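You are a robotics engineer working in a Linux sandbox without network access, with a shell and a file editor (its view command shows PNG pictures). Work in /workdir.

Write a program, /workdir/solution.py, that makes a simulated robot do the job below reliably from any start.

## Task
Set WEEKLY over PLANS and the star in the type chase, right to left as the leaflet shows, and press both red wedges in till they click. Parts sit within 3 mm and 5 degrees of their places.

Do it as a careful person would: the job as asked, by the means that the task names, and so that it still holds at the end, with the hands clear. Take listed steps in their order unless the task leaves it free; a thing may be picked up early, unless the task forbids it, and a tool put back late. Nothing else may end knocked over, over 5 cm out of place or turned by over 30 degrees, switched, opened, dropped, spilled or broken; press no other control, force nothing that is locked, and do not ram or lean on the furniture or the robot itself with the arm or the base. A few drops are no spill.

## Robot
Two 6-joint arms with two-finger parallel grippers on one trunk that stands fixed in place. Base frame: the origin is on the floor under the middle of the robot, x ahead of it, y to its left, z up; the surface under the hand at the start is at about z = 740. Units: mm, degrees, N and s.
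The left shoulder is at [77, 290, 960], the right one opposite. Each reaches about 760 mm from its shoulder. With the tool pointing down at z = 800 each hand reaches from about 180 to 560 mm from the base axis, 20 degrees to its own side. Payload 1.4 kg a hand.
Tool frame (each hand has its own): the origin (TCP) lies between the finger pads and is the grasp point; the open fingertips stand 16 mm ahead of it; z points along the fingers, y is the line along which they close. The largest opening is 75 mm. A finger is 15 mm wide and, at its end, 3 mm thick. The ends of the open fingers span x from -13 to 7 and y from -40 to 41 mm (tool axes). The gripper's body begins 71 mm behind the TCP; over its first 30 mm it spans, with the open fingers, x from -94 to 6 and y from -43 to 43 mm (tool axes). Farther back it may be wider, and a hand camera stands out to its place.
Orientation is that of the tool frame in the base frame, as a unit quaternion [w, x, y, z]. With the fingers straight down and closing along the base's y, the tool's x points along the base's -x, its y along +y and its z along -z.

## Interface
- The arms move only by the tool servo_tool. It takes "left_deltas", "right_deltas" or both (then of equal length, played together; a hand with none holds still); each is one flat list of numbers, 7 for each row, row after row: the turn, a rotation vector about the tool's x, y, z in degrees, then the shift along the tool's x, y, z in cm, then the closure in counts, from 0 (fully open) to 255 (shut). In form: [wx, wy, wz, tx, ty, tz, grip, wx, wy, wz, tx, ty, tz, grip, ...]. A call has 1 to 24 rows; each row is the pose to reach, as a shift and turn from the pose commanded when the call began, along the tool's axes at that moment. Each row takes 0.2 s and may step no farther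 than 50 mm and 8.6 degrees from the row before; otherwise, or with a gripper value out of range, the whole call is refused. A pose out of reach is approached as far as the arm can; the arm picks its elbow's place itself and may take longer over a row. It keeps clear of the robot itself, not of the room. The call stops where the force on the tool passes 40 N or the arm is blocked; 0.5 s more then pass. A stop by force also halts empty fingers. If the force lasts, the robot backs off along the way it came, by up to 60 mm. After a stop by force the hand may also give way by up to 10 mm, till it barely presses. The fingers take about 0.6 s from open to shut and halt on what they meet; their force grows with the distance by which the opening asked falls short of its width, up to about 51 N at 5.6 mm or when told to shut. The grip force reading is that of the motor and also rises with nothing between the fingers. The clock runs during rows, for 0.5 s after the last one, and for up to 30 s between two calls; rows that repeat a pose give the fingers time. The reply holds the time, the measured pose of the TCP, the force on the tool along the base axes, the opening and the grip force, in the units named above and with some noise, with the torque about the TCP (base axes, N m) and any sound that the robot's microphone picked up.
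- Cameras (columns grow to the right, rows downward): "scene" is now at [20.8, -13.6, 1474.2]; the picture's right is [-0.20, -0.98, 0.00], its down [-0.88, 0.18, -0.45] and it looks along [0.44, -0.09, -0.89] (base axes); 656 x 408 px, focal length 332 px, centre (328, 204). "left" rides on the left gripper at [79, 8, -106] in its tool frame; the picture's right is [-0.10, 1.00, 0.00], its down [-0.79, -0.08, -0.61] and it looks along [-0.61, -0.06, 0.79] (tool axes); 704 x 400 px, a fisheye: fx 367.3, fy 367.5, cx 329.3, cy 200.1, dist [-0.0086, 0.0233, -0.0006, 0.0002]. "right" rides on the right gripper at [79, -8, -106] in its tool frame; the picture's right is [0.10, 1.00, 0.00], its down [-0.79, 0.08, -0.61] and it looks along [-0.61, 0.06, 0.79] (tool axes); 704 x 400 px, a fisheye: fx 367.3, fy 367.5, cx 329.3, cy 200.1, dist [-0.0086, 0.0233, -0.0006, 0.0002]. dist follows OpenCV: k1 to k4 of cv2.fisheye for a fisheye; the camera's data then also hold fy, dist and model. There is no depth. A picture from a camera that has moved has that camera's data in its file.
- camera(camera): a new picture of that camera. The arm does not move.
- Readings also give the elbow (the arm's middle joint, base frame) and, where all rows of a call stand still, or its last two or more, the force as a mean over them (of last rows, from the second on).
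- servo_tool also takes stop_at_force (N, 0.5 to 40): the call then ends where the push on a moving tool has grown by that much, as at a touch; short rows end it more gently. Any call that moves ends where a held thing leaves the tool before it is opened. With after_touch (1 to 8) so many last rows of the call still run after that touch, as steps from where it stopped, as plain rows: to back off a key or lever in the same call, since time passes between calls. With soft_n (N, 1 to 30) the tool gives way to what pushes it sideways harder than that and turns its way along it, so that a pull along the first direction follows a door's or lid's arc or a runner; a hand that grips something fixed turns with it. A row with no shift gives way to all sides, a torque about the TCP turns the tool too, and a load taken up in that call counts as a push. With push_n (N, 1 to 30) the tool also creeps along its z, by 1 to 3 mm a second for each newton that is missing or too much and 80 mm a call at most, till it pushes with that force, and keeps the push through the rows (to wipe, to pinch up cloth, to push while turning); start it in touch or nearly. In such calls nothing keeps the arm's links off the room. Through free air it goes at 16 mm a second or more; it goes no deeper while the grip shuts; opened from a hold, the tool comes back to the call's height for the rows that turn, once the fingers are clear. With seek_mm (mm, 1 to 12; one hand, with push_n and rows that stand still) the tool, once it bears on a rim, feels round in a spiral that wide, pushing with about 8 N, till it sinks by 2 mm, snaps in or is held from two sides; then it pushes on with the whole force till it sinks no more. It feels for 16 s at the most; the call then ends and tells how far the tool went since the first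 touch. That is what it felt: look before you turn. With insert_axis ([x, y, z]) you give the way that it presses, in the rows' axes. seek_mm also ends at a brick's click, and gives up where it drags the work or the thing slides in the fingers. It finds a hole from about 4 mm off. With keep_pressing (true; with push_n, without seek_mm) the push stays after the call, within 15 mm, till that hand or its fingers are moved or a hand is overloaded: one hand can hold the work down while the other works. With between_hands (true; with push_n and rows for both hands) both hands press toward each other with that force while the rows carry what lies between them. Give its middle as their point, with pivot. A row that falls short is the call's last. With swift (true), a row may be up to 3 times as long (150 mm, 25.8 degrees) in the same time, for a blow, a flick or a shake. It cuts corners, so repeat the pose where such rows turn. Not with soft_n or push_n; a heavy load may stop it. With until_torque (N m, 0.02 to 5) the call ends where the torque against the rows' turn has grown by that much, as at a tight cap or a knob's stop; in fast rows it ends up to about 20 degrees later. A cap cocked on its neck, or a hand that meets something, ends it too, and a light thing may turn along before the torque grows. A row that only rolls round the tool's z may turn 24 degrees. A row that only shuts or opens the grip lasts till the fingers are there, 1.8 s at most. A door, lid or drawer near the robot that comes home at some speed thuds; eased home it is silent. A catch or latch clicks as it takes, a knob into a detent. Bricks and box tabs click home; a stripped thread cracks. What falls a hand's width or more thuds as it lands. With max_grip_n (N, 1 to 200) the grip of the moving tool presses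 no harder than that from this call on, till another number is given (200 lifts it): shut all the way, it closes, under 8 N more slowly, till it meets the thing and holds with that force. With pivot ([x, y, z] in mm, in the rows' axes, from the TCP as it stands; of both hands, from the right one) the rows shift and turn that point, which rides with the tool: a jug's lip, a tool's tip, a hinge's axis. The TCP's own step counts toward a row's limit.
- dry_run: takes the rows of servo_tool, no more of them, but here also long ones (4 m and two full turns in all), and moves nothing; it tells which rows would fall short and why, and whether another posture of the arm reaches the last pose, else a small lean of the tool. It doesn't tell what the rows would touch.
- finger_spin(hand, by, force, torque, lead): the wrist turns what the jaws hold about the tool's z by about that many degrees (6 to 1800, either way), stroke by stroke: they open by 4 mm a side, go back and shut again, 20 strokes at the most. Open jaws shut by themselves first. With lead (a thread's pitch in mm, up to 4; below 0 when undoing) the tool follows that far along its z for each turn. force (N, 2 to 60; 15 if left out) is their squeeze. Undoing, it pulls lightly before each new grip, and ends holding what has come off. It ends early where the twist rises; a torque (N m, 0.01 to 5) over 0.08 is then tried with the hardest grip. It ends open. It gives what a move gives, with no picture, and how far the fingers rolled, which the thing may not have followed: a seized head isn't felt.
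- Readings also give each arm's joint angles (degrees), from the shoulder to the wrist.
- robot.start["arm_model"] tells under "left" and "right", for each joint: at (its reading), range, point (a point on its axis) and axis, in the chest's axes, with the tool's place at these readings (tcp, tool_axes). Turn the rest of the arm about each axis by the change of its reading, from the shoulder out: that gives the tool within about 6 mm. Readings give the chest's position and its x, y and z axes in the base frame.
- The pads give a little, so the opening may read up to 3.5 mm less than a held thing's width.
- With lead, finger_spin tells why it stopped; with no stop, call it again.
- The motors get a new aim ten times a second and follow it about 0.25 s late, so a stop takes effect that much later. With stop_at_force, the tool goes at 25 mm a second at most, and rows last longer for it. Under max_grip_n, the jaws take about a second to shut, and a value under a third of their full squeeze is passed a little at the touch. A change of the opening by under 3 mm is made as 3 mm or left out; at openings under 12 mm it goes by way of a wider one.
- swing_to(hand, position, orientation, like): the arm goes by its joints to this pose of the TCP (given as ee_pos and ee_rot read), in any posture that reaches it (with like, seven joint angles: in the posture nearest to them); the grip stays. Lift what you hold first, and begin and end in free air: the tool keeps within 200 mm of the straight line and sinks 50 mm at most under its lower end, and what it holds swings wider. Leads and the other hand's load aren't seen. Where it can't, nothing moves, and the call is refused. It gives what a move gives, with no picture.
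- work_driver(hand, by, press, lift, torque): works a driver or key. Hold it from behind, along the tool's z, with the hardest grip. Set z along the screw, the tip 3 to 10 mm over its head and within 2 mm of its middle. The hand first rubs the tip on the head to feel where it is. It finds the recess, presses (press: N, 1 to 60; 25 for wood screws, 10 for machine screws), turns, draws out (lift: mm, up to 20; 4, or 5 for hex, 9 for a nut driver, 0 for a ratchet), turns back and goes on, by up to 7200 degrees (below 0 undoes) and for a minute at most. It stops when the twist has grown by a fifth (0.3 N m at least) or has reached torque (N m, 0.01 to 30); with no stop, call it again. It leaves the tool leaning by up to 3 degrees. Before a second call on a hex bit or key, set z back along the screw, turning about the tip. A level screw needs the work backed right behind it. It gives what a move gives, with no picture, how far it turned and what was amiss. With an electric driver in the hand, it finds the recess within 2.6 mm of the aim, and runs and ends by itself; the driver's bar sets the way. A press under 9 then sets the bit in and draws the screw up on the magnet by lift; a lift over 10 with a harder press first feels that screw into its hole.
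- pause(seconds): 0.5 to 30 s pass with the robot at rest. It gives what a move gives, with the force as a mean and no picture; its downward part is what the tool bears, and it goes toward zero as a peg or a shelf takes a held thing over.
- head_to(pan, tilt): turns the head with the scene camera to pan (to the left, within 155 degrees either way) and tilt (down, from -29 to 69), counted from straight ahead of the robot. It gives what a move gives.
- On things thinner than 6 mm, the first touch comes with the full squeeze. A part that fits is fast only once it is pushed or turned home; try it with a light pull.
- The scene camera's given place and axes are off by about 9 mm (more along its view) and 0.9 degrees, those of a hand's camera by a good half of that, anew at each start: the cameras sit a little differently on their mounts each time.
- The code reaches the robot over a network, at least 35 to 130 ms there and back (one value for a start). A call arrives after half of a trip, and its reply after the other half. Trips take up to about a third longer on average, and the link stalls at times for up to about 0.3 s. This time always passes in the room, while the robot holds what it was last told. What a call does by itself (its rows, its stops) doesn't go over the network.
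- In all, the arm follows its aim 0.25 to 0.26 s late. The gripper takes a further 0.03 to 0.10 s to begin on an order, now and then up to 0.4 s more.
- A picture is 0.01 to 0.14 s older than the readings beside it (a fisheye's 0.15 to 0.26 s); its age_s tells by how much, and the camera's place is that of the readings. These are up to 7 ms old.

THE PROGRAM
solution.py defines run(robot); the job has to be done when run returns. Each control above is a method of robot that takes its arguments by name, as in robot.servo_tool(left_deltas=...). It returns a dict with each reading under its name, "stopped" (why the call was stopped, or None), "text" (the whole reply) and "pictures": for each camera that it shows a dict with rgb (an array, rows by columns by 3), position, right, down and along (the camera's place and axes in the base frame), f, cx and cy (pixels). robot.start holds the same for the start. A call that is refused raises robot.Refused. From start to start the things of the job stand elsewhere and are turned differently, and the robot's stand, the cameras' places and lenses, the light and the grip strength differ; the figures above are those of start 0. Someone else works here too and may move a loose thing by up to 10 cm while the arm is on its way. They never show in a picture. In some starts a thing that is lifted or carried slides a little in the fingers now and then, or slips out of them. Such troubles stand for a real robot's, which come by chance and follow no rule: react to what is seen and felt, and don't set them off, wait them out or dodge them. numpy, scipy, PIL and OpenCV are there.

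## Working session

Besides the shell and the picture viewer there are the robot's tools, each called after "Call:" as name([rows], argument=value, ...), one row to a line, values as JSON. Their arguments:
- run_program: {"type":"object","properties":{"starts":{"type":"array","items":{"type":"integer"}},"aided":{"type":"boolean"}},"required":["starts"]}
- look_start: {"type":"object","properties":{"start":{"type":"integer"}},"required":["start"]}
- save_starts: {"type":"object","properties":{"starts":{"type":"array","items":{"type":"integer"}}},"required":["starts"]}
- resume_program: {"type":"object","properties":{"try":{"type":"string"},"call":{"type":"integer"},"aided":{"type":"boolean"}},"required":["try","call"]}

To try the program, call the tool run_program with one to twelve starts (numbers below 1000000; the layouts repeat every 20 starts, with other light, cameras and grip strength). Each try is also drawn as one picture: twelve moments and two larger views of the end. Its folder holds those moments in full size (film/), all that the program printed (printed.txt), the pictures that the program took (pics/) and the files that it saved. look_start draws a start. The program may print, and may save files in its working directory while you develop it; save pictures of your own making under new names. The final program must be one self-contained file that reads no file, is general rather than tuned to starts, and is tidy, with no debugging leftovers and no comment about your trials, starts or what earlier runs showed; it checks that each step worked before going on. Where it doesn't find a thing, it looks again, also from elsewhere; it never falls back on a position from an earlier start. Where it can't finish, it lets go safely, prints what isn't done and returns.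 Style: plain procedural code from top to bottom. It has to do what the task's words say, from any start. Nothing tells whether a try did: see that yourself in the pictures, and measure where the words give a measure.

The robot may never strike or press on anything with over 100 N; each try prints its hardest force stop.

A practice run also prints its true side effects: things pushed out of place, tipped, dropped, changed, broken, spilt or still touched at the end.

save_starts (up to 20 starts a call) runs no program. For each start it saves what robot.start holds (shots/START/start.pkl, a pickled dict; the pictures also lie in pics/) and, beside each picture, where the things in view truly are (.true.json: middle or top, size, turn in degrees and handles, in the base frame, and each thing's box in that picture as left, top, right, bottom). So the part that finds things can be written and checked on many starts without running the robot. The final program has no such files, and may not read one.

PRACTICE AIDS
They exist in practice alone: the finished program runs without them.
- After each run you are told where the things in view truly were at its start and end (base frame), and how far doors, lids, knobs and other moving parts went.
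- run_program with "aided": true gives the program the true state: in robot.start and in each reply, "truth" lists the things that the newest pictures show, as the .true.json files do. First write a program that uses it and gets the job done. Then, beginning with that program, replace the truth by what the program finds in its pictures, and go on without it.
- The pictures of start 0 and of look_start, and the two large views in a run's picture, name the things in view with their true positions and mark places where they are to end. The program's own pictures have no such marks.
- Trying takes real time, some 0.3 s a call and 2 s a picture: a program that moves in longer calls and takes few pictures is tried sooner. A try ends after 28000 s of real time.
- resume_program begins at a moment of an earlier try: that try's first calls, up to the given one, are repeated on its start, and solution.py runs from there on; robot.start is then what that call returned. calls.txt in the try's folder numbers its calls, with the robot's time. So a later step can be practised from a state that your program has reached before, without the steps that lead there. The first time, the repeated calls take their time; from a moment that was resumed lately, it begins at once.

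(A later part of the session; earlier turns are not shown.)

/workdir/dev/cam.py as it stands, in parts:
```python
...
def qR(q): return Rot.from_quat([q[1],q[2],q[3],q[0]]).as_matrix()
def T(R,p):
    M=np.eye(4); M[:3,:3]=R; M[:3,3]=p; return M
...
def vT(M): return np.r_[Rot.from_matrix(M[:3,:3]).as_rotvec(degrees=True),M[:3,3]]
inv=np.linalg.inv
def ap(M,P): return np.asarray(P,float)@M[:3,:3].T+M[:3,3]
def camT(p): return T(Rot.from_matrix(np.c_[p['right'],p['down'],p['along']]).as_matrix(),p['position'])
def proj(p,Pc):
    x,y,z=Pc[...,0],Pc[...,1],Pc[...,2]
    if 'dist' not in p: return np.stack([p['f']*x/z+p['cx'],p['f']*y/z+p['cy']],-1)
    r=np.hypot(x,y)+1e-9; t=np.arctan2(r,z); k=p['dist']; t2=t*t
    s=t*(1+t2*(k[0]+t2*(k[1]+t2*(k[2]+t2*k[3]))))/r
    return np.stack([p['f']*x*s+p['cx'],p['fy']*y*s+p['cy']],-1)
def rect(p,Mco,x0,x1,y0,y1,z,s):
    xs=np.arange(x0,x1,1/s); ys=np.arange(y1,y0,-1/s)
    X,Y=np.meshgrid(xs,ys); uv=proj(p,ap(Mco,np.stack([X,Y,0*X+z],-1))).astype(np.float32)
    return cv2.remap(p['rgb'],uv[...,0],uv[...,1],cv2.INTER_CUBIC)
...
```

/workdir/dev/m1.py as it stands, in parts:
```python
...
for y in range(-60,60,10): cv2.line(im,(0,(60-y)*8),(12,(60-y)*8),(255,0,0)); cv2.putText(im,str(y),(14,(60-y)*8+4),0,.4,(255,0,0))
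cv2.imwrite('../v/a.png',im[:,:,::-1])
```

View /workdir/v/a.png

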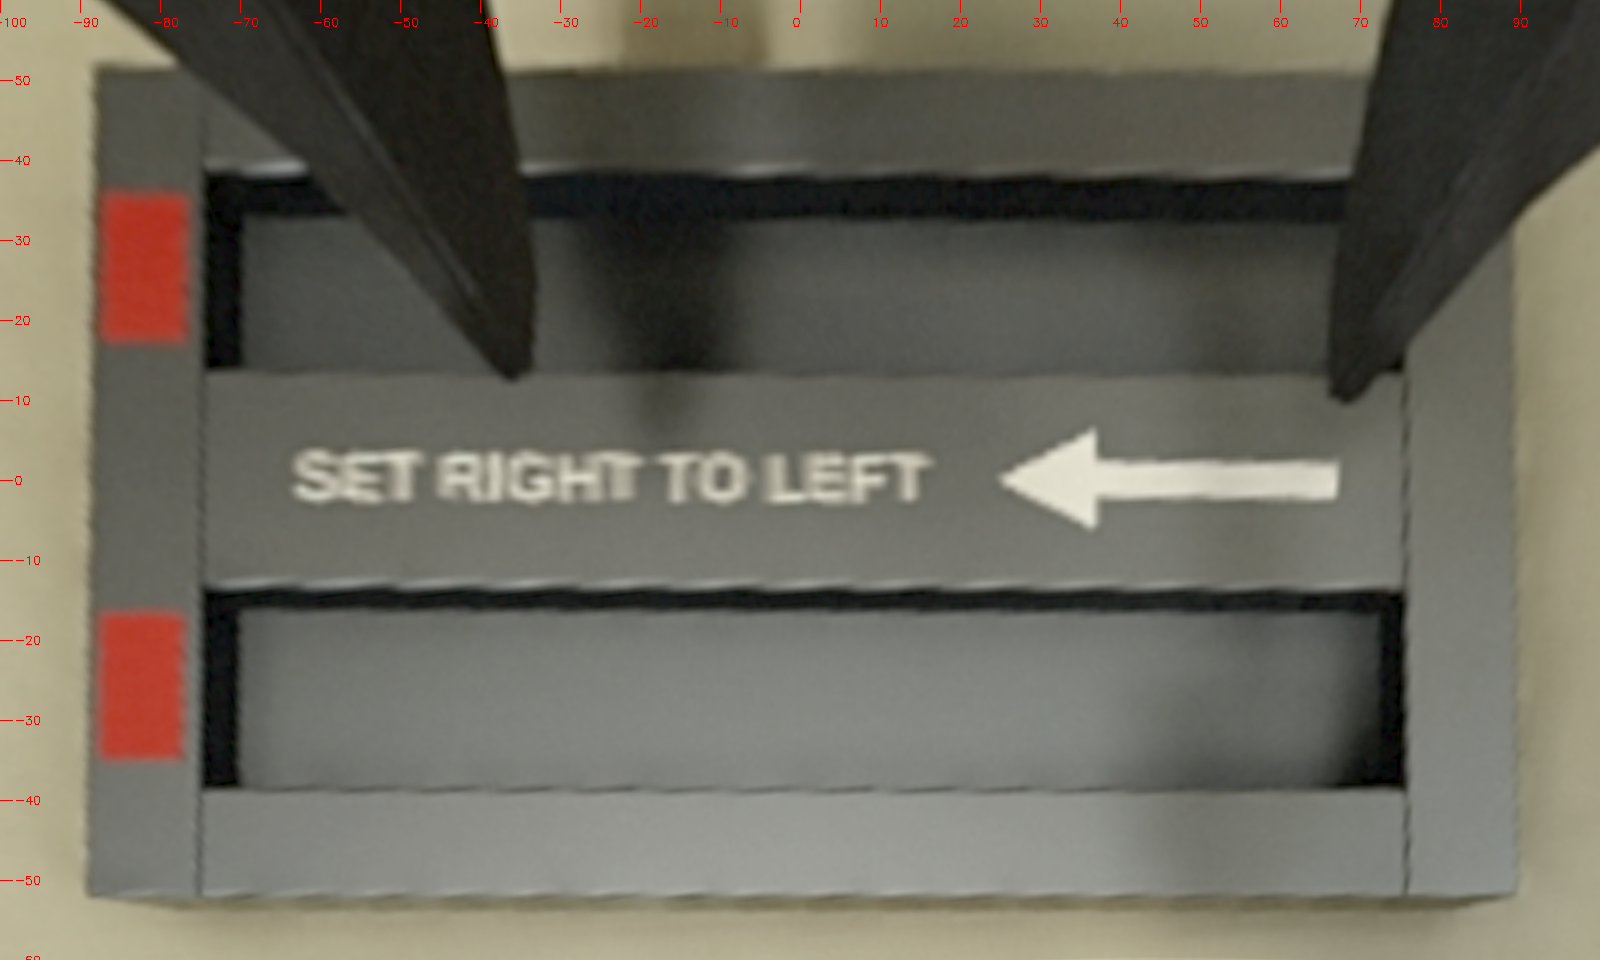

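```bash
cd /workdir/dev && cat > m2.py <<'EOF'
from cam import *
np.set_printoptions(precision=2,suppress=True,linewidth=160)
L=pickle.load(open('../runs/004_start1/log.pkl','rb'))
st=L[0][2]
def fk(m,q):
    M=np.eye(4)
    for a,p,q0,qq in zip(m['axis'],m['point'],m['at'],q):
        a=np.array(a)
        if not a.any(): continue
        R=Rot.from_rotvec(a/np.linalg.norm(a)*(qq-q0),degrees=True).as_matrix()
        M=M@T(R,np.array(p)-R@p)
    return M@T(np.array(m['tool_axes']).T,m['tcp'])
for h in ('left','right'):
    m=st['arm_model'][h]
    # zero config
    z=[0,0,0,90,90,90,0]
    M=np.eye(4)
    for a,p,q0,qq in zip(m['axis'],m['point'],m['at'],z):
        a=np.array(a)
        if not a.any(): continue
        print(h,ap(M,p),M[:3,:3]@a)
        R=Rot.from_rotvec(a/np.linalg.norm(a)*(qq-q0),degrees=True).as_matrix()
        M=M@T(R,np.array(p)-R@p)
    print(fk(m,z))
    for n,k,r in L[::5]:
        if h+'_ee_pos' not in r: continue
        M=fk(m,r[h+'_joint angles']); M[:3,3]+=r['chest position']
        print(vT(inv(M)@T(qR(r[h+'_ee_rot']),r[h+'_ee_pos'])))
for s in range(0,20,4):
  d=pickle.load(open(f'../shots/{s}/start.pkl','rb'))
  for h in('left','right'):
    p=d['pictures'][h]
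    print(s,h,vT(inv(T(qR(d[h+'_ee_rot']),d[h+'_ee_pos']))@camT(p)),p['f'],p['fy'],p['cx'],p['cy'],p['dist'],p['rgb'].shape,d['pictures']['scene']['f'])
EOF
python3 m2.py
```

```text
left [ 60.  300.  -40.9] [ 0.  0. -1.]
left [ 80.02 300.01  -0.  ] [-0.  1.  0.]
left [ 79.97 300.02 263.96] [-0.  1. -0.]
left [325.01 299.93 323.97] [-0.  1. -0.]
left [364.5  299.96 250.  ] [ 1.  0. -0.]
left [325.01 299.99 214.67] [-0.  0.  1.]
[[ -1.    -0.     0.   280.96]
 [ -0.     1.    -0.   299.99]
 [ -0.     0.    -1.    83.74]
 [  0.     0.     0.     1.  ]]
[-0.03  0.09 -0.04  0.26  0.12  0.18]
[ 0.07  0.11 -0.03  0.12  0.04  0.26]
[ 0.07  0.11 -0.03  0.12  0.04  0.26]
[ 0.11 -0.   -0.02  0.09  0.19  0.02]
[ 0.01  0.06 -0.13 -0.19  0.37 -0.31]
right [  60.  -300.   -40.9] [0. 0. 1.]
right [  79.98 -299.96    0.  ] [0. 1. 0.]
right [  79.96 -299.93  264.01] [0. 1. 0.]
right [ 324.98 -299.96  323.98] [ 0.  1. -0.]
right [ 364.48 -300.01  249.99] [-1.  0. -0.]
right [ 324.99 -300.04  214.75] [ 0. -0. -1.]
[[  -1.     -0.      0.    281.04]
 [  -0.      1.     -0.   -300.03]
 [  -0.     -0.     -1.     83.7 ]
 [   0.      0.      0.      1.  ]]
[-0.05  0.11 -0.    0.09  0.05  0.1 ]
[-0.09 -0.01 -0.05  0.4   0.4   0.01]
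[ 0.02 -0.01 -0.    0.3   0.25  0.13]
[ 0.06 -0.07  0.05 -0.76  0.24 -0.03]
[-0.04  0.08  0.09 -0.09  0.23  0.03]
0 left [ -28.31  -31.47   91.76   78.94    8.03 -107.04] 367.3 367.5 329.3 200.1 [-0.01  0.02 -0.    0.  ] (400, 704, 3) 331.5
0 right [ -30.39  -27.77   81.11   80.43   -7.98 -105.94] 367.3 367.5 329.3 200.1 [-0.01  0.02 -0.    0.  ] (400, 704, 3) 331.5
4 left [ -28.39  -31.33   91.83   80.06    7.85 -107.1 ] 367.3 367.5 329.3 200.1 [-0.01  0.02 -0.    0.  ] (400, 704, 3) 246.8
4 right [ -30.51  -27.69   81.19   78.46   -8.51 -106.22] 367.3 367.5 329.3 200.1 [-0.01  0.02 -0.    0.  ] (400, 704, 3) 246.8
8 left [ -28.45  -31.3    91.8    79.25    7.3  -107.38] 367.3 367.5 329.3 200.1 [-0.01  0.02 -0.    0.  ] (400, 704, 3) 319.6
8 right [ -30.62  -27.69   81.01   79.08   -7.18 -105.58] 367.3 367.5 329.3 200.1 [-0.01  0.02 -0.    0.  ] (400, 704, 3) 319.6
12 left [ -28.46  -31.44   91.73   80.17    8.32 -107.07] 367.3 367.5 329.3 200.1 [-0.01  0.02 -0.    0.  ] (400, 704, 3) 321.2
12 right [ -30.57  -27.8    80.95   79.12   -8.7  -105.87] 367.3 367.5 329.3 200.1 [-0.01  0.02 -0.    0.  ] (400, 704, 3) 321.2
16 left [ -28.47  -31.35   91.66   79.33    7.48 -107.1 ] 367.3 367.5 329.3 200.1 [-0.01  0.02 -0.    0.  ] (400, 704, 3) 318.4
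16 right [ -30.63  -27.6    81.05   79.15   -7.18 -106.16] 367.3 367.5 329.3 200.1 [-0.01  0.02 -0.    0.  ] (400, 704, 3) 318.4
```

```bash
cd /workdir/dev && cat > kin.py <<'EOF'
import numpy as np, cv2, pickle, time
from scipy.spatial.transform import Rotation as Rot
from scipy.optimize import least_squares
np.set_printoptions(precision=2,suppress=True,linewidth=170)
def qR(q): return Rot.from_quat([q[1],q[2],q[3],q[0]]).as_matrix()
def T(R,p):
    M=np.eye(4); M[:3,:3]=R; M[:3,3]=p; return M
def Tv(v): return T(Rot.from_rotvec(v[:3],degrees=True).as_matrix(),v[3:6])
def vT(M): return np.r_[Rot.from_matrix(M[:3,:3]).as_rotvec(degrees=True),M[:3,3]]
inv=np.linalg.inv
def ap(M,P): return np.asarray(P,float)@M[:3,:3].T+M[:3,3]
def rot(ax,deg):
    c,s=np.cos(np.radians(deg)),np.sin(np.radians(deg)); i,j=(ax+1)%3,(ax+2)%3
    M=np.eye(4); M[i,i]=M[j,j]=c; M[j,i]=s; M[i,j]=-s; return M
def sh(x,y,z):
    M=np.eye(4); M[:3,3]=x,y,z; return M
SIDE={'left':1,'right':-1}
FLIP=np.diag([-1.,1,-1,1])
def frames(h,a):
    F=[sh(60,300*SIDE[h],960)@rot(2,a[0])]
    F.append(F[-1]@sh(20,0,0)@rot(1,a[1]))
    F.append(F[-1]@sh(0,0,264)@rot(1,a[2]))
    F.append(F[-1]@sh(245,0,60)@rot(1,a[3]))
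    F.append(F[-1]@sh(0,0,-74)@rot(0,a[4]))
    F.append(F[-1]@rot(2,a[5]))
    F.append(F[-1]@sh(-44,0,-166.3)@FLIP)
    return F
def fk(h,a): return frames(h,a)[-1]
def ik(h,M):
    W=M@FLIP@sh(44,0,166.3); w=W[:3,3]-[60,300*SIDE[h],960]
    a1=np.degrees(np.arctan2(w[1],w[0]))
    R=(rot(2,-a1)@W)[:3,:3]
    pitch=np.degrees(np.arctan2(R[0,2],R[2,2])); a5=np.degrees(np.arcsin(np.clip(-R[1,2],-1,1))); a6=np.degrees(np.arctan2(R[1,0],R[1,1]))
    r=np.hypot(w[0],w[1])-20+74*np.sin(np.radians(pitch)); z=w[2]+74*np.cos(np.radians(pitch))
    l2=np.hypot(245,60); c=(r*r+z*z-264**2-l2**2)/(2*264*l2)
    if abs(c)>1: return None
    e=np.arccos(c); a2=np.degrees(np.arctan2(r,z)-np.arctan2(l2*np.sin(e),264+l2*np.cos(e)))
    a3=np.degrees(e-np.arctan2(245,60))
    return np.array([a1,a2,a3,pitch-a2-a3,a5,a6])
def readq(h,r):
    q=r[h+'_joint angles']; s=SIDE[h]
    return np.array([-s*q[0],q[1],q[3]-90,q[4]-90,s*(q[5]-90),s*q[6]])
def readT(h,r): return T(qR(r[h+'_ee_rot']),r[h+'_ee_pos'])
def down(p,yaw,lean=0): return sh(*p)@rot(2,yaw)@FLIP@rot(1,lean)
EOF
cat > xlib.py <<'EOF'
LOG=[]
class S: pass
def init(robot):
    S.robot=robot; S.last=robot.start; S.grip={'left':0,'right':0}
    S.cmd={h:readT(h,robot.start) for h in SIDE}
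    LOG.append(('start',None,robot.start,dict(S.cmd)))
def call(name,**kw):
    r=getattr(S.robot,name)(**kw)
    if 'left_ee_pos' in r: S.last=r
    LOG.append((name,kw,r,dict(S.cmd))); return r
def play(paths,**kw):
    args={}
    for h,Ms in paths.items():
        rows=[]
        for M in Ms:
            v=vT(inv(S.cmd[h])@M); rows+=[*v[:3],*(v[3:]/10),S.grip[h]]
        args[h+'_deltas']=[float(x) for x in rows]; S.cmd[h]=Ms[-1]
    return call('servo_tool',**args,**kw)
def line(A,B,n):
    w=Rot.from_matrix(A[:3,:3].T@B[:3,:3]).as_rotvec()
    return [T(A[:3,:3]@Rot.from_rotvec(w*i/n).as_matrix(),A[:3,3]+(B[:3,3]-A[:3,3])*i/n) for i in range(1,n+1)]
def move(goals,hold=0,step=40,**kw):
    n=1
    for h,M in goals.items():
        v=vT(inv(S.cmd[h])@M); n=max(n,int(np.ceil(max(np.linalg.norm(v[3:])/step,np.linalg.norm(v[:3])/8))))
    P={h:line(S.cmd[h],M,n)+[M]*hold for h,M in goals.items()}
    for i in range(0,n+hold,24): r=play({h:p[i:i+24] for h,p in P.items()},**kw)
    return r
def shot(c): return call('camera',camera=c)
def save(): pickle.dump(LOG,open('log.pkl','wb'))
EOF
cat > e2.py <<'EOF'
def run(robot):
    init(robot)
    t0=time.time()
    try:
        for P in ([[340,220,840],[400,-120,840]],[[400,100,840],[280,-330,840]]):
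            G={'left':down(P[0],-20),'right':down(P[1],30)}
            move(G,hold=5)
            a0={h:ik(h,G[h]) for h in G}
            seq=[.3*i for i in range(1,11)]+[3-.3*i for i in range(1,21)]+[-3+.3*i for i in range(1,11)]
            for s in seq:
                play({h:[fk(h,a0[h]+s)] for h in G})
            for i in range(4): call('pause',seconds=.5)
            call('pause',seconds=5)
            for rep in range(2):
              for amp in (3,-3):
                play({h:[fk(h,a0[h]+amp*.8**(i//2)*(-1)**(i//2)*np.array([.5,.5,.5,1,1,1])) for i in range(23)]+[G[h]] for h in G})
                call('pause',seconds=1)
        print(time.time()-t0)
        for p,y in (([400,-100,950],0),([400,-100,980],0),([560,-300,800],0),([590,-300,800],0),([610,-300,800],100),([200,-200,800],0),([160,-200,800],90),([350,-300,800],112),([350,-300,800],124)):
            M=down(p,y); v=vT(inv(S.cmd['right'])@M)
            print(p,y,ik('right',M),robot.dry_run(right_deltas=[*v[:3],*(v[3:]/10),0])['text'])
    finally:
        save()
EOF
cat kin.py xlib.py e2.py > ../solution.py
```

```text
(no output)
```

Call:
run_program(starts=[1])

```text
start 1: the program crashed; ended at 46 s after 47 calls; force stops 0; side effects: none; picture: runs/005_start1/film.png
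truly, at the start (base frame, mm): type chase middle [389.0, -29.0, 750.0], turned -55.0 degrees; letter w type block middle [331.0, 335.0, 758.0], turned -27.0 degrees; letter e type block middle [445.0, -384.0, 758.0], turned 150.0 degrees; letter e type block middle [434.0, 385.0, 758.0], turned 119.0 degrees; letter k type block middle [310.0, -370.0, 758.0], turned -78.0 degrees; letter l type block middle [237.0, -214.0, 758.0], turned 97.0 degrees; letter y type block middle [333.0, 174.0, 758.0], turned 97.0 degrees; letter p type block middle [398.0, 340.0, 758.0], turned 21.0 degrees; letter l type block middle [309.0, -317.0, 758.0], turned 8.0 degrees; letter a type block middle [354.0, -344.0, 758.0], turned 121.0 degrees; letter n type block middle [357.0, 245.0, 758.0], turned -25.0 degrees; letter s type block middle [393.0, -275.0, 758.0], turned 40.0 degrees; star type block middle [353.0, 383.0, 758.0], turned -36.0 degrees; locking wedge middle [266.0, 233.0, 756.0], turned 163.0 degrees; locking wedge middle [221.0, 206.0, 756.0], turned 141.0 degrees; letter r type block middle [267.0, -367.0, 758.0], turned -86.0 degrees
truly, at the end (base frame, mm): type chase middle [389.0, -29.0, 750.0], turned -55.0 degrees; letter w type block middle [331.0, 335.0, 758.0], turned -27.0 degrees; letter e type block middle [445.0, -384.0, 758.0], turned 150.0 degrees; letter e type block middle [434.0, 385.0, 758.0], turned 119.0 degrees; letter k type block middle [310.0, -370.0, 758.0], turned -78.0 degrees; letter l type block middle [237.0, -214.0, 758.0], turned 97.0 degrees; letter y type block middle [333.0, 174.0, 758.0], turned 97.0 degrees; letter p type block middle [398.0, 340.0, 758.0], turned 21.0 degrees; letter l type block middle [309.0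, -317.0, 758.0], turned 8.0 degrees; letter a type block middle [354.0, -344.0, 758.0], turned 121.0 degrees; letter n type block middle [357.0, 245.0, 758.0], turned -25.0 degrees; letter s type block middle [393.0, -275.0, 758.0], turned 40.0 degrees; star type block middle [353.0, 383.0, 758.0], turned -36.0 degrees; locking wedge middle [266.0, 233.0, 756.0], turned 163.0 degrees; locking wedge middle [221.0, 206.0, 756.0], turned 141.0 degrees; first type tray middle [345.0, 280.0, 745.0], turned -93.0 degrees
Traceback (most recent call last):
  File "solution.py", line 90, in run
    play({h:[fk(h,a0[h]+amp*.8**(i//2)*(-1)**(i//2)*np.array([.5,.5,.5,1,1,1])) for i in range(23)]+[G[h]] for h in G})
    ~~~~^^^^^^^^^^^^^^^^^^^^^^^^^^^^^^^^^^^^^^^^^^^^^^^^^^^^^^^^^^^^^^^^^^^^^^^^^^^^^^^^^^^^^^^^^^^^^^^^^^^^^^^^^^^^^^^
  File "solution.py", line 62, in play
    return call('servo_tool',**args,**kw)
  File "solution.py", line 52, in call
    r=getattr(S.robot,name)(**kw)
Refused: row 3 steps farther than a row can; nothing moved
```

```bash
ls /workdir/runs; python3 -c "import matplotlib; print(matplotlib.__version__)"
```

```text
002_start1
003_start1
004_start1
005_start1Traceback (most recent call last):
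  File "<string>", line 1, in <module>
    import matplotlib; print(matplotlib.__version__)
    ^^^^^^^^^^^^^^^^^
ModuleNotFoundError: No module named 'matplotlib'
```

```bash
cd /workdir/dev && cat >> kin.py <<'EOF'
def fineq(h,r):
    a0=readq(h,r); M=readT(h,r); M[:3,3]-=np.array(r['chest position'])*0
    def f(a):
        v=vT(inv(M)@fk(h,a)); return np.r_[(a-a0)/.05,v[:3]/.06,v[3:]/.1]
    return least_squares(f,a0).x
EOF
cat > m3.py <<'EOF'
from kin import *
import sys
L=pickle.load(open(sys.argv[1],'rb'))
for h in sys.argv[2].split(','):
  a0=None
  for n,k,r,c in L[int(sys.argv[3]):int(sys.argv[4])]:
    if 'time_s' not in r: continue
    ac=ik(h,c[h]); a=readq(h,r)
    if a0 is None: a0=ac; print(a0)
    print(n[:5],r['time_s'],'cmd',np.round(ac-a0,1)[[0,3]],'meas',a-a0,'F',r[h+'_ft_force'])
EOF
python3 m3.py ../runs/005_start1/log.pkl right 1 100
```

```text
[ 28.11  40.09  -7.44 -32.65  -0.     1.89]
servo 3.4 cmd [0. 0.] meas [ 0.29 -1.39  1.44 -0.95  0.4   0.51] F [-4.8, -3.1, 0.1]
servo 4.2 cmd [0.3 0.3] meas [ 0.29 -0.89  1.24 -0.55  0.5   0.51] F [-4.3, -2.5, -0.1]
servo 5.0 cmd [0.6 0.6] meas [ 0.39 -0.69  1.24 -0.05  0.6   0.51] F [-4.8, -3.1, 0.3]
servo 5.8 cmd [0.9 0.9] meas [ 0.49 -0.49  1.24  0.25  0.6   0.51] F [-2.2, -1.7, 1.6]
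servo 6.5 cmd [1.2 1.2] meas [ 0.79 -0.39  1.14  0.25  0.7   0.61] F [-1.3, -1.6, 0.7]
servo 7.3 cmd [1.5 1.5] meas [1.09 0.21 1.24 0.75 0.8  0.81] F [-2.6, -0.6, 0.7]
servo 8.1 cmd [1.8 1.8] meas [1.39 0.31 1.44 0.95 0.9  1.11] F [0.6, 0.0, 1.7]
servo 8.9 cmd [2.1 2.1] meas [1.79 0.51 1.74 0.95 1.1  1.31] F [0.8, -0.4, 0.3]
servo 9.6 cmd [2.4 2.4] meas [1.99 0.91 2.04 1.25 1.6  1.61] F [0.7, -0.9, 1.6]
servo 10.6 cmd [2.7 2.7] meas [2.39 0.91 3.04 1.25 2.   1.91] F [-0.3, -0.9, 1.0]
servo 11.4 cmd [3. 3.] meas [2.59 1.71 3.04 1.65 2.3  2.11] F [-0.4, -1.3, 1.1]
servo 12.2 cmd [2.7 2.7] meas [2.59 1.71 3.04 1.85 2.2  2.21] F [-1.2, -2.3, 1.1]
servo 12.9 cmd [2.4 2.4] meas [2.49 1.61 3.04 1.75 2.2  2.11] F [-2.1, -1.7, 0.3]
servo 13.7 cmd [2.1 2.1] meas [2.29 1.61 2.94 1.75 2.1  2.11] F [-3.6, -2.5, -0.7]
servo 14.5 cmd [1.8 1.8] meas [2.19 1.61 2.94 1.85 2.   2.11] F [-3.8, -1.4, -0.4]
servo 15.3 cmd [1.5 1.5] meas [2.09 1.51 2.34 1.85 1.9  2.11] F [-1.6, -0.3, -0.2]
servo 16.1 cmd [1.2 1.2] meas [1.69 1.51 2.34 1.75 1.8  1.91] F [-2.4, -1.0, -2.6]
servo 16.9 cmd [0.9 0.9] meas [1.39 1.51 1.94 1.75 1.5  1.71] F [-3.2, -0.1, -1.9]
servo 17.6 cmd [0.6 0.6] meas [0.99 1.41 1.64 1.55 1.4  1.51] F [-2.0, -1.1, -1.3]
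servo 18.6 cmd [0.3 0.3] meas [0.59 1.41 1.24 1.25 1.1  1.21] F [-1.1, -0.5, -1.9]
servo 19.4 cmd [-0.  0.] meas [0.29 1.31 1.14 0.85 0.8  1.01] F [-2.1, 0.0, -1.7]
servo 20.2 cmd [-0.3 -0.3] meas [0.19 1.31 0.44 0.75 0.3  0.41] F [-0.8, 0.2, -1.3]
servo 20.9 cmd [-0.6 -0.6] meas [-0.21  1.21  0.34  0.25  0.2   0.11] F [-0.3, 0.9, -1.0]
servo 21.8 cmd [-0.9 -0.9] meas [-0.51  0.91  0.34 -0.35 -0.2  -0.19] F [0.5, 1.0, -2.9]
servo 22.6 cmd [-1.2 -1.2] meas [-0.91  0.71  0.04 -0.55 -0.3  -0.29] F [0.0, 0.6, -2.8]
servo 23.3 cmd [-1.5 -1.5] meas [-1.11  0.61 -0.46 -0.75 -0.7  -0.59] F [0.3, 0.5, -1.3]
servo 24.1 cmd [-1.8 -1.8] meas [-1.31  0.21 -0.86 -1.05 -1.2  -0.99] F [-0.7, 1.8, -2.3]
servo 24.9 cmd [-2.1 -2.1] meas [-1.71 -0.19 -0.86 -1.25 -1.3  -1.39] F [-0.9, -0.9, -2.5]
servo 25.7 cmd [-2.4 -2.4] meas [-2.01 -0.79 -0.96 -2.05 -1.5  -1.59] F [0.8, 1.4, -2.3]
servo 26.4 cmd [-2.7 -2.7] meas [-2.31 -0.99 -1.06 -2.15 -2.   -1.99] F [0.6, -0.1, -2.0]
servo 27.2 cmd [-3. -3.] meas [-2.71 -1.09 -1.86 -2.15 -2.1  -2.09] F [0.8, 0.2, -2.7]
servo 28.0 cmd [-2.7 -2.7] meas [-2.71 -1.19 -1.86 -2.15 -2.1  -2.19] F [1.2, 0.8, -0.9]
servo 28.8 cmd [-2.4 -2.4] meas [-2.51 -1.19 -1.86 -2.15 -2.   -2.19] F [1.3, 1.0, -0.7]
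servo 29.6 cmd [-2.1 -2.1] meas [-2.41 -1.19 -1.86 -2.15 -1.9  -2.09] F [3.4, -0.1, -1.0]
servo 30.5 cmd [-1.8 -1.8] meas [-2.21 -1.09 -1.86 -2.15 -1.9  -2.09] F [3.1, 1.0, -0.8]
servo 31.5 cmd [-1.5 -1.5] meas [-1.91 -1.09 -1.56 -2.15 -1.8  -2.09] F [3.0, 0.1, 0.1]
servo 32.3 cmd [-1.2 -1.2] meas [-1.61 -1.09 -1.56 -2.05 -1.8  -1.99] F [1.8, 0.4, 0.2]
servo 33.2 cmd [-0.9 -0.9] meas [-1.31 -0.99 -1.56 -1.95 -1.6  -1.39] F [2.1, 0.3, 1.0]
servo 33.9 cmd [-0.6 -0.6] meas [-1.01 -0.99 -0.96 -1.65 -1.4  -1.29] F [1.8, 0.2, -0.4]
servo 34.7 cmd [-0.3 -0.3] meas [-0.81 -0.99 -0.96 -1.05 -1.1  -0.99] F [0.6, -1.4, 1.1]
servo 35.8 cmd [-0.  0.] meas [-0.51 -0.89 -0.46 -0.85 -0.6  -0.49] F [1.5, 0.9, 0.7]
pause 36.8 cmd [-0.  0.] meas [-0.31 -0.89 -0.46 -0.55 -0.6  -0.49] F [0.7, 0.0, 1.2]
pause 37.9 cmd [-0.  0.] meas [-0.31 -0.89 -0.46 -0.55 -0.6  -0.49] F [0.1, 0.3, 1.2]
pause 39.0 cmd [-0.  0.] meas [-0.31 -0.89 -0.36 -0.55 -0.6  -0.49] F [-0.6, -1.7, 0.6]
pause 40.0 cmd [-0.  0.] meas [-0.31 -0.89 -0.36 -0.55 -0.6  -0.49] F [0.3, -0.6, 0.9]
pause 45.6 cmd [-0.  0.] meas [-0.21 -0.89 -0.36 -0.55 -0.6  -0.49] F [0.7, -0.9, 0.7]
```

View /workdir/v/a.png

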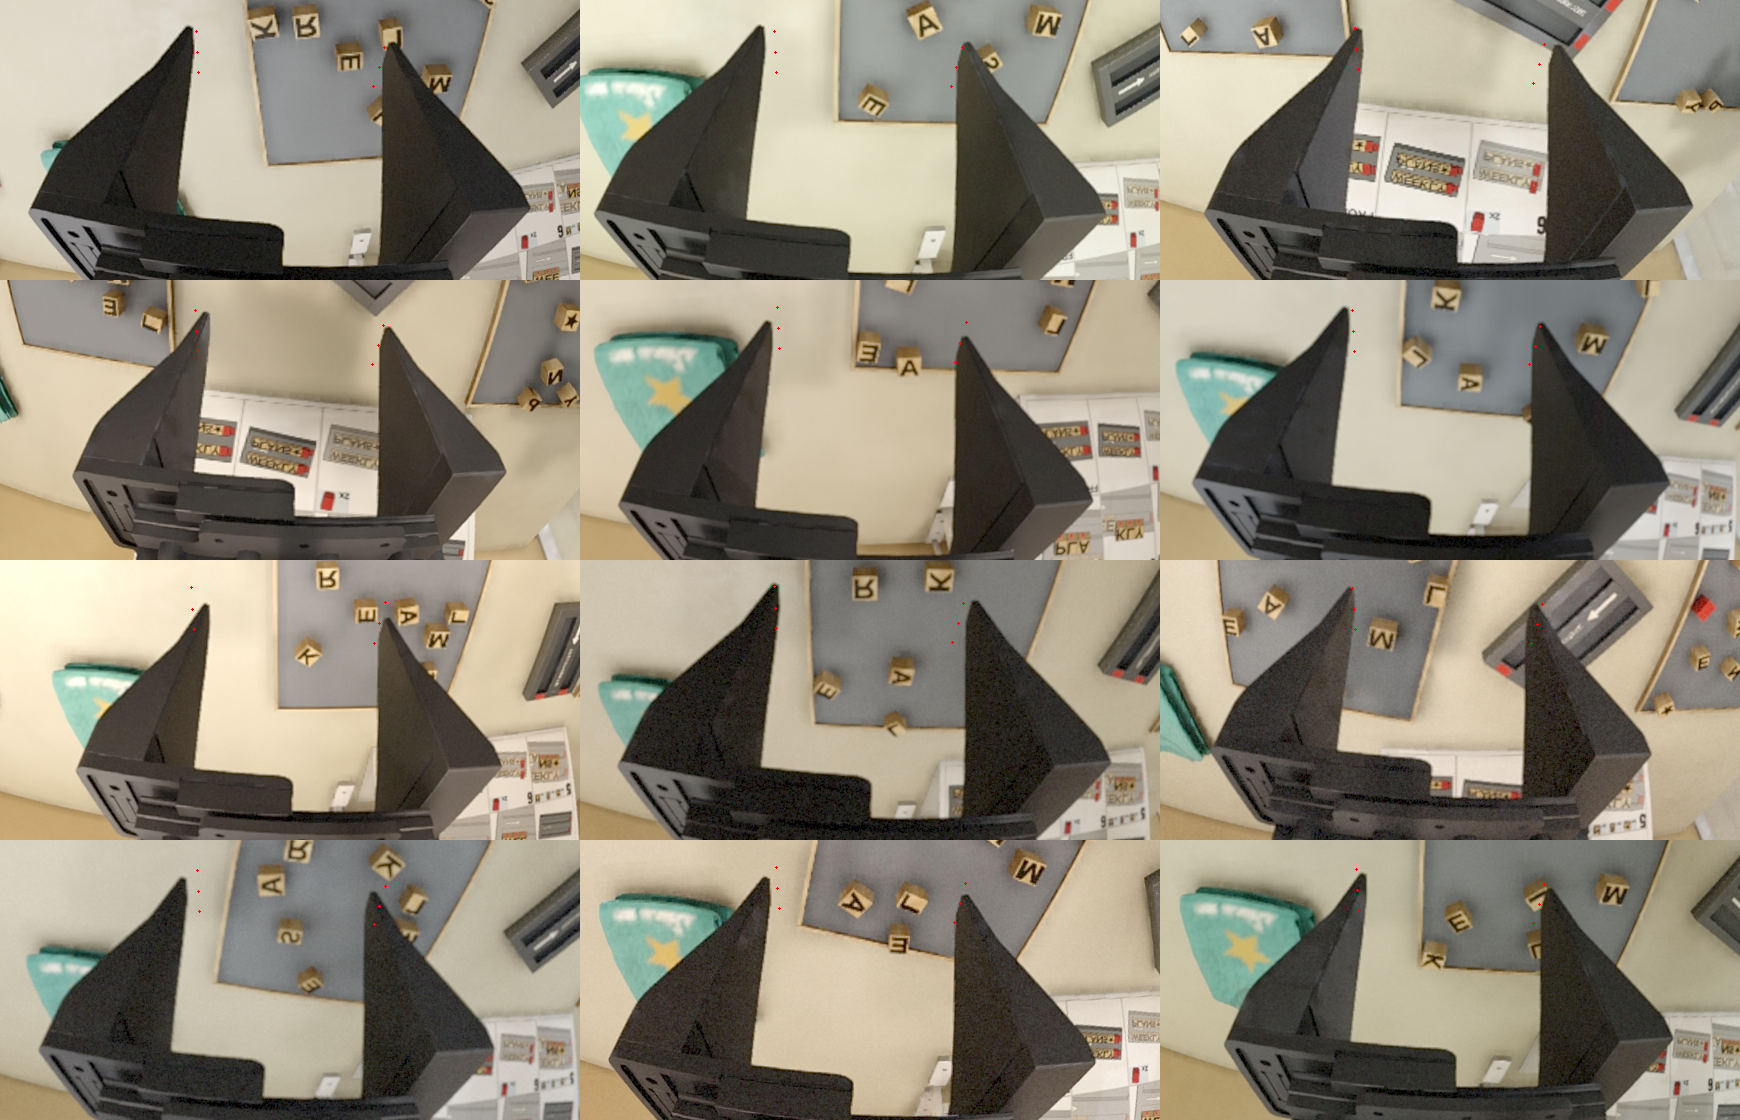

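```bash
cd /workdir/dev && cat > lay.py <<'EOF'
import json
def layout(s):
    T={}
    for c in ['scene','left','right']:
        for t in json.load(open(f'/workdir/shots/{s}/pics/000_{c}.true.json'))['things']:
            T[(t['name'],tuple(t['centre']))]=t
    out=[]
    for t in T.values():
        n=t['name'].replace('letter ','').replace(' type block','').replace('locking ','').replace('type ','')
        out.append((n.upper() if len(n)==1 else n,t['centre'],t['yaw']))
    return out
EOF
cat > m5.py <<'EOF'
from kin import *
from lay import *
Wd=dict(W=29,E=20,K=22,L=18,Y=22,P=20,A=23,N=24,S=18,star=27,wedge=18)
rows=[['W','E','E','K','L','Y','wedge'],['P','L','A','N','S','star','wedge']]
def ok(h,M):
    a=ik(h,M)
    return a is not None and a[2]>-58 and a[3]<-10 and abs(a[5])<110
def minlean(h,p,yaw):
    best=None
    for f in (0,180):
        for l in sorted(range(-45,46,5),key=abs):
            if ok(h,down([p[0],p[1],778],yaw+f,l)) and ok(h,down([p[0],p[1],805],yaw+f,l)):
                if best is None or abs(l)<abs(best): best=l
                break
    return '  .' if best is None else '%3d'%best
for s in range(20):
    L=layout(s); c=[x for x in L if x[0]=='chase'][0]; C=sh(*c[1])@rot(2,c[2])
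    out={h:'' for h in SIDE}
    for r,y in zip(rows,(26,-26)):
        x=75
        for n in r:
            p=ap(C,[x-Wd[n]/2,y,0]); x-=Wd[n]
            for h in SIDE: out[h]+=minlean(h,p,c[2]+90)
        for h in SIDE: out[h]+=' |'
    print('%2d'%s,'L',out['left'],'  R',out['right'])
print(down([0,0,0],0,20))
EOF
sed -i 's/c\[2\]+90/c[2]/' m5.py; python3 m5.py
```

```text
 0 L -20-15-10 -5  0  0  0 |-20-20-15 -5  0  0  0 |   R   0  0  0  0  0  0  0 |  0  0  0  0  0  0  0 |
 1 L -15-10 -5  0  0  0  0 |-15-10 -5  0  0  0  0 |   R   0  0  0  0  0  0  0 |  0  0  0  0  0  0  0 |
 2 L  -5  0  0  0  0  0  0 |  0  0  0  0  0  0  0 |   R   0  0  0  0  0  0  0 |  0  0  0  0  0  0  0 |
 3 L   0  0  0  0  0  0  0 |  0  0  0  0  0  0  0 |   R   0  0  0  0  0  0  0 |  0  0  0  0  0  0  0 |
 4 L   0  0  0  0  0  0  0 |  0  0  0  0  0  0  0 |   R   0  0  0  0  0  0  0 |  0  0  0  0  0  0  0 |
 5 L   0  0  0 -5-10-15-20 |  0  0  0  0  0 -5-10 |   R   0  0  0  0  0  0  0 |  0  0  0  0  0  0 -5 |
 6 L   0  0  0 -5-10-15-20 |  0  0  0  0  0 -5-10 |   R   0  0 -5-10-15-20-25 |  0 -5-10-15-20-25-30 |
 7 L   0  0  0 -5-10-15-20 |  0  0  0  0  0 -5-10 |   R   0  0  0  0  0  0  0 |  0  0  0  0  0  0  0 |
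 8 L   0-10-15-20-20-25-30 |  0 -5-10-15-20-25-30 |   R   0  0  0  0  0  0  0 |  0  0  0  0  5 15-20 |
 9 L -10 -5  0  0  0  0  0 |-15-10 -5  0  0  0  0 |   R   0  0  0  0  0  0  0 |  0  0  0  0  0  0  0 |
10 L   0  0  0  0  0  0  0 |  0  0  0  0  0  0  0 |   R  -5  0  0  0  0  0  0 | -5 -5  0  0  0  0  0 |
11 L   0  0  0  0  0  0  0 |  0  0  0  0  0  0  0 |   R   0  0  0  0 -5-10-15 |  0  0  0  0  0 -5-10 |
12 L  -5-10-15-20-25-30-30 |  0  0  0  0 -5-10-15 |   R   0  0  0  0  0  0  0 |  0  0  0  0  0  0  0 |
13 L   0  0  0  0  0  0 -5 |  0  0  0  0  0  0-10 |   R   0  0  0  0  0  0  0 |  0  0  0  0  0  0  0 |
14 L   0  0  0  0  0  0  0 |  .  .  .  .  .  .  . |   R -10 -5  0  0  0  0  0 |-15-10 -5  0  0  0  0 |
15 L   0  0  0  0  0  0  0 |  0  0  0  0  0  0  0 |   R   0  0  0  0  0  0  0 |  0  0  0  0  0  0  0 |
16 L   0  0  0  0  0  0  0 |  0  0  0  0  0  0  0 |   R  -5  0  0  0  0  0  0 |  0  0  0  0  0  0  0 |
17 L -45-35-35-30-25-20-15 |  .-45-45-35-30-25-20 |   R -25-20-15-10 -5  0  0 |-20-15-10 -5  0  0  0 |
18 L -15-20-25-30-35-35-40 |-10-15-20-25-30-35-40 |   R   0  0  0  0  0  0  0 |  0  0  0  0 -5-10-15 |
19 L   0  0  0  0  0  0  0 |-10 -5  0  0  0  0  0 |   R -20-15-10 -5  0  0  0 |-15-10 -5  0  0  0  0 |
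[[-0.94  0.   -0.34  0.  ]
 [ 0.    1.    0.    0.  ]
 [ 0.34  0.   -0.94  0.  ]
 [ 0.    0.    0.    1.  ]]
```

```bash
cd /workdir/dev && cat > m6.py <<'EOF'
from kin import *
ims=[]
for s in range(20):
  d=pickle.load(open(f'../shots/{s}/start.pkl','rb'))
  p=d['pictures']['scene']; C=inv(camT(p))@rot(2,-90)
  im=gam(rect(p,C,-600,600,100,850,742,.4),.7).copy()
  for x in range(200,850,100): cv2.line(im,(0,int((850-x)*.4)),(480,int((850-x)*.4)),(0,0,255) if x!=500 else (255,0,0),1)
  cv2.line(im,(240,0),(240,300),(0,0,255),1)
  cv2.putText(im,str(s),(5,290),0,.8,(255,255,0),2)
  ims.append(im)
cv2.imwrite('../v/a.png',np.vstack([np.hstack(ims[i*4:i*4+4]) for i in range(5)])[:,:,::-1])
EOF
python3 m6.py
```

```text
(no output)
```

View /workdir/v/a.png

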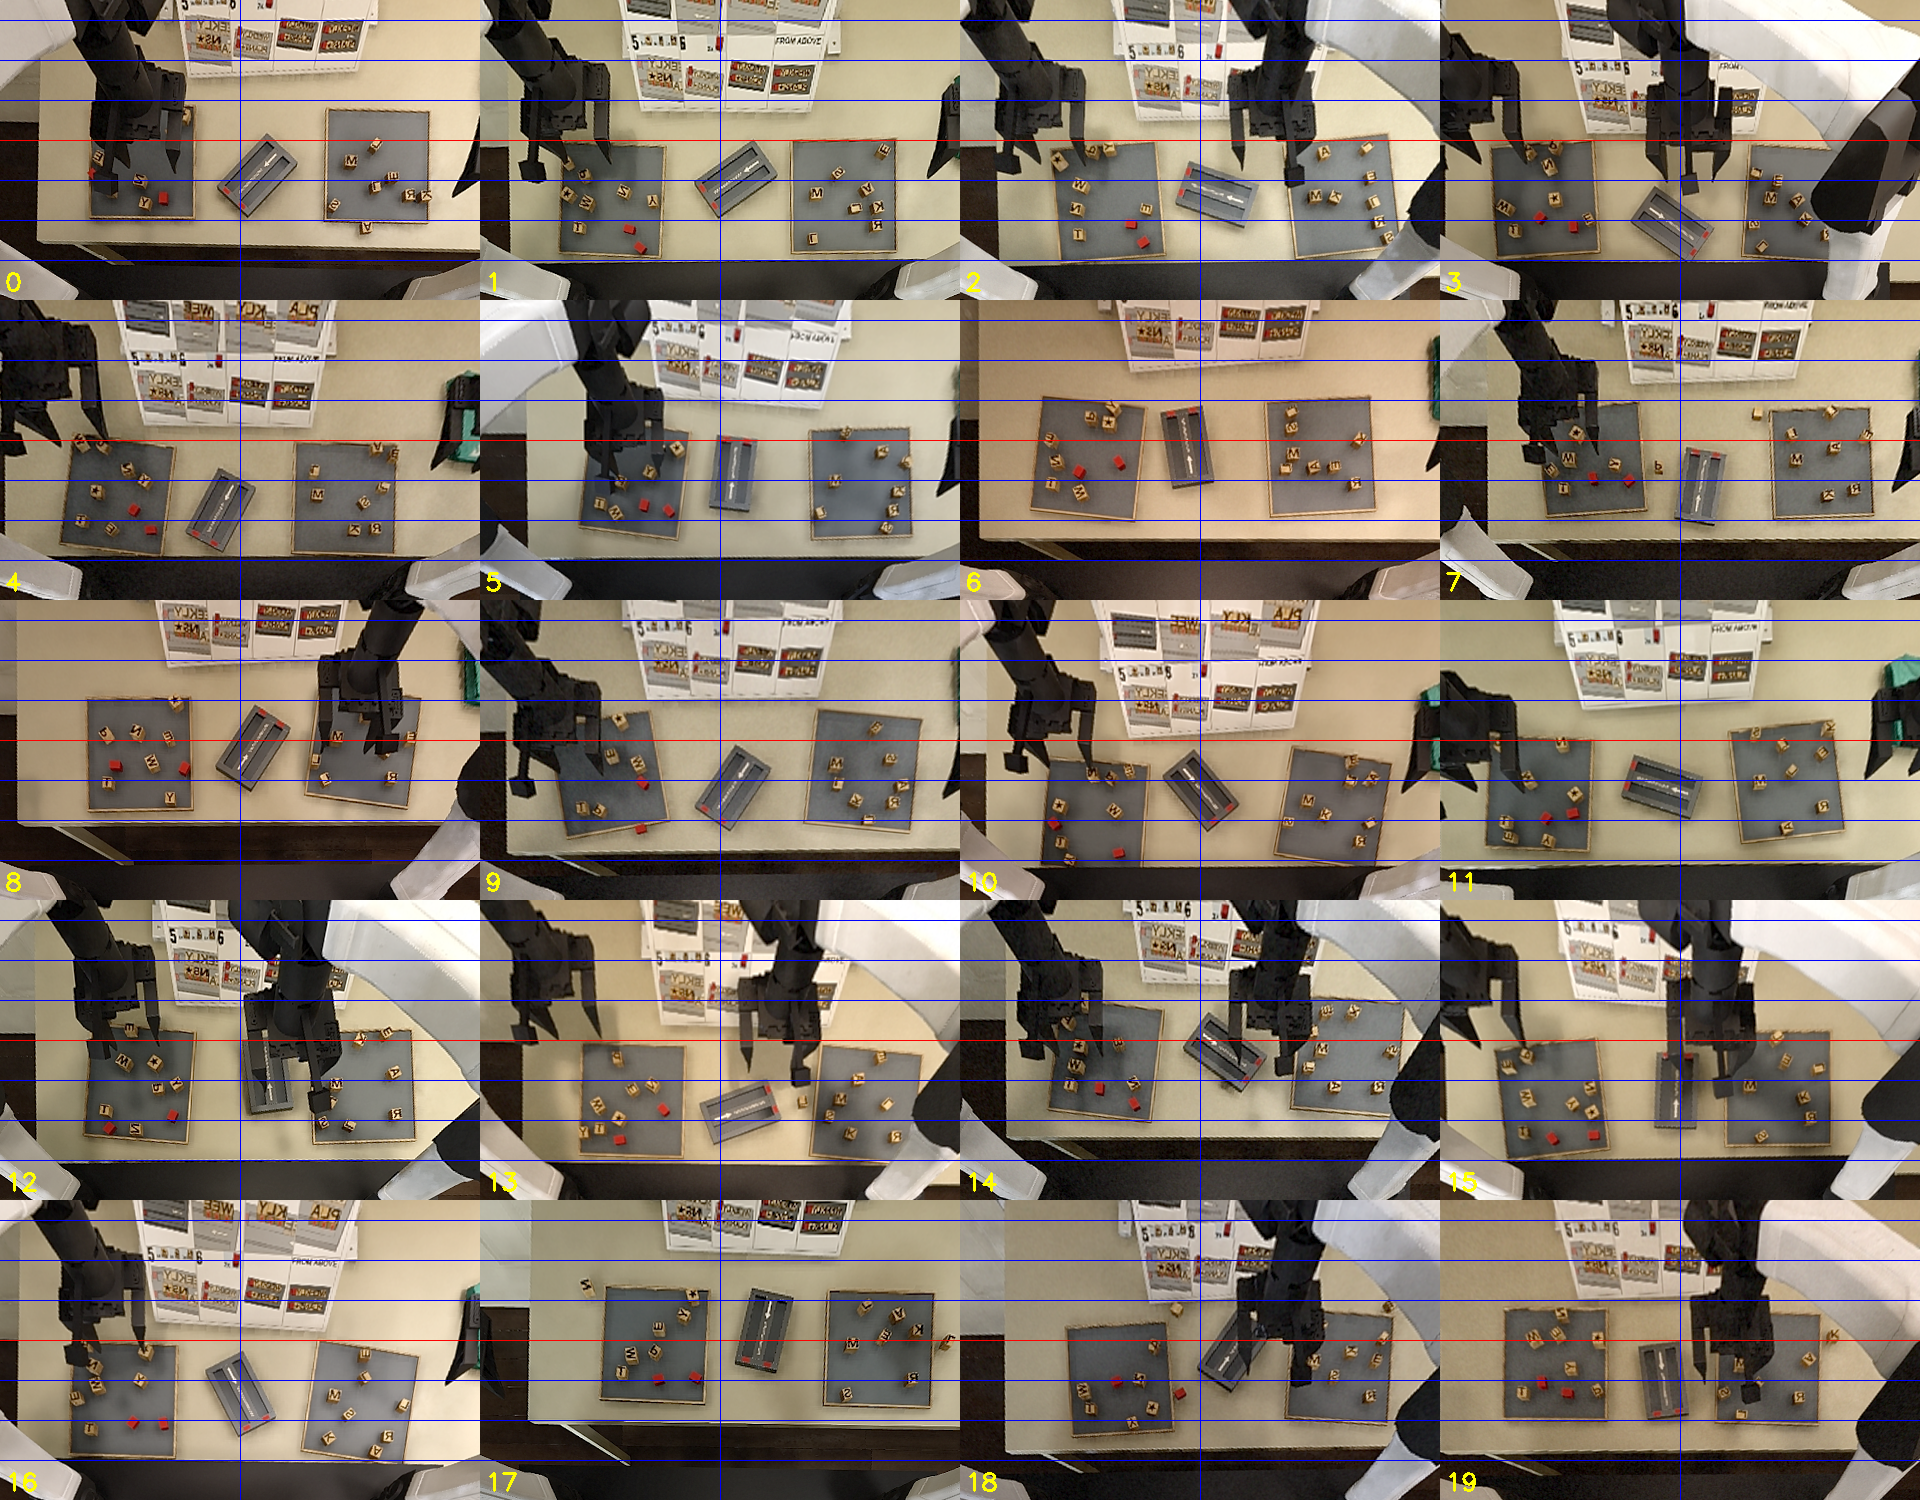

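```bash
cd /workdir/dev && python3 - <<'EOF'
import json
for s in range(20):
    T={}
    for c in ['scene','left','right']:
        for t in json.load(open(f'/workdir/shots/{s}/pics/000_{c}.true.json'))['things']:
            T[(t['name'],tuple(t['centre']))]=t
    for t in T.values():
        if t['tilt']!=0 or (s in(2,8,14) and ('tray' in t['name'] or ' m ' in t['name'] or ' t ' in t['name'])): print(s,t)
EOF
cat > m7.py <<'EOF'
from kin import *
from lay import *
ims=[]
for s,n,xy in ((7,'S',(562,-196)),(18,'E',(592,54)),(10,'wedge',(296,359))):
  d=pickle.load(open(f'../shots/{s}/start.pkl','rb'))
  row=[]
  for c in ('scene','left','right'):
    p=d['pictures'][c]; u=proj(p,ap(inv(camT(p)),[*xy,755]))
    row.append(cv2.resize(cv2.getRectSubPix(gam(p['rgb']),(100,80),tuple(map(float,u))),None,fx=4,fy=4,interpolation=cv2.INTER_CUBIC))
  ims.append(np.hstack(row))
cv2.imwrite('../v/a.png',np.vstack(ims)[:,:,::-1])
EOF
python3 m7.py
```

```text
2 {'name': 'first type tray', 'centre': [338.0, 220.0, 745.0], 'size': [260.0, 280.0, 11.0], 'yaw': -86.0, 'tilt': 0, 'foot_top_z': [740.0, 751.0], 'box': [468, -30, 733, 238]}
7 {'name': 'letter s type block', 'centre': [562.0, -196.0, 749.0], 'size': [18.0, 24.0, 23.0], 'yaw': 85.0, 'tilt': 90, 'foot_top_z': [740.0, 758.0]}
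8 {'name': 'letter m type block', 'centre': [491.0, -242.0, 758.0], 'size': [27.0, 24.0, 23.0], 'yaw': -99.0, 'tilt': 0, 'foot_top_z': [746.0, 769.0], 'box': [247, 177, 279, 212]}
10 {'name': 'locking wedge', 'centre': [296.0, 359.0, 755.0], 'size': [18.0, 24.0, 21.0], 'yaw': -52.0, 'tilt': 90, 'foot_top_z': [746.0, 764.0]}
14 {'name': 'letter t type block', 'centre': [365.0, 322.0, 758.0], 'size': [21.0, 24.0, 23.0], 'yaw': -101.0, 'tilt': 0, 'foot_top_z': [746.0, 769.0], 'box': [642, 153, 670, 183]}
18 {'name': 'letter e type block', 'centre': [592.0, 54.0, 750.0], 'size': [20.0, 24.0, 23.0], 'yaw': 148.0, 'tilt': 90, 'foot_top_z': [740.0, 759.0]}
```

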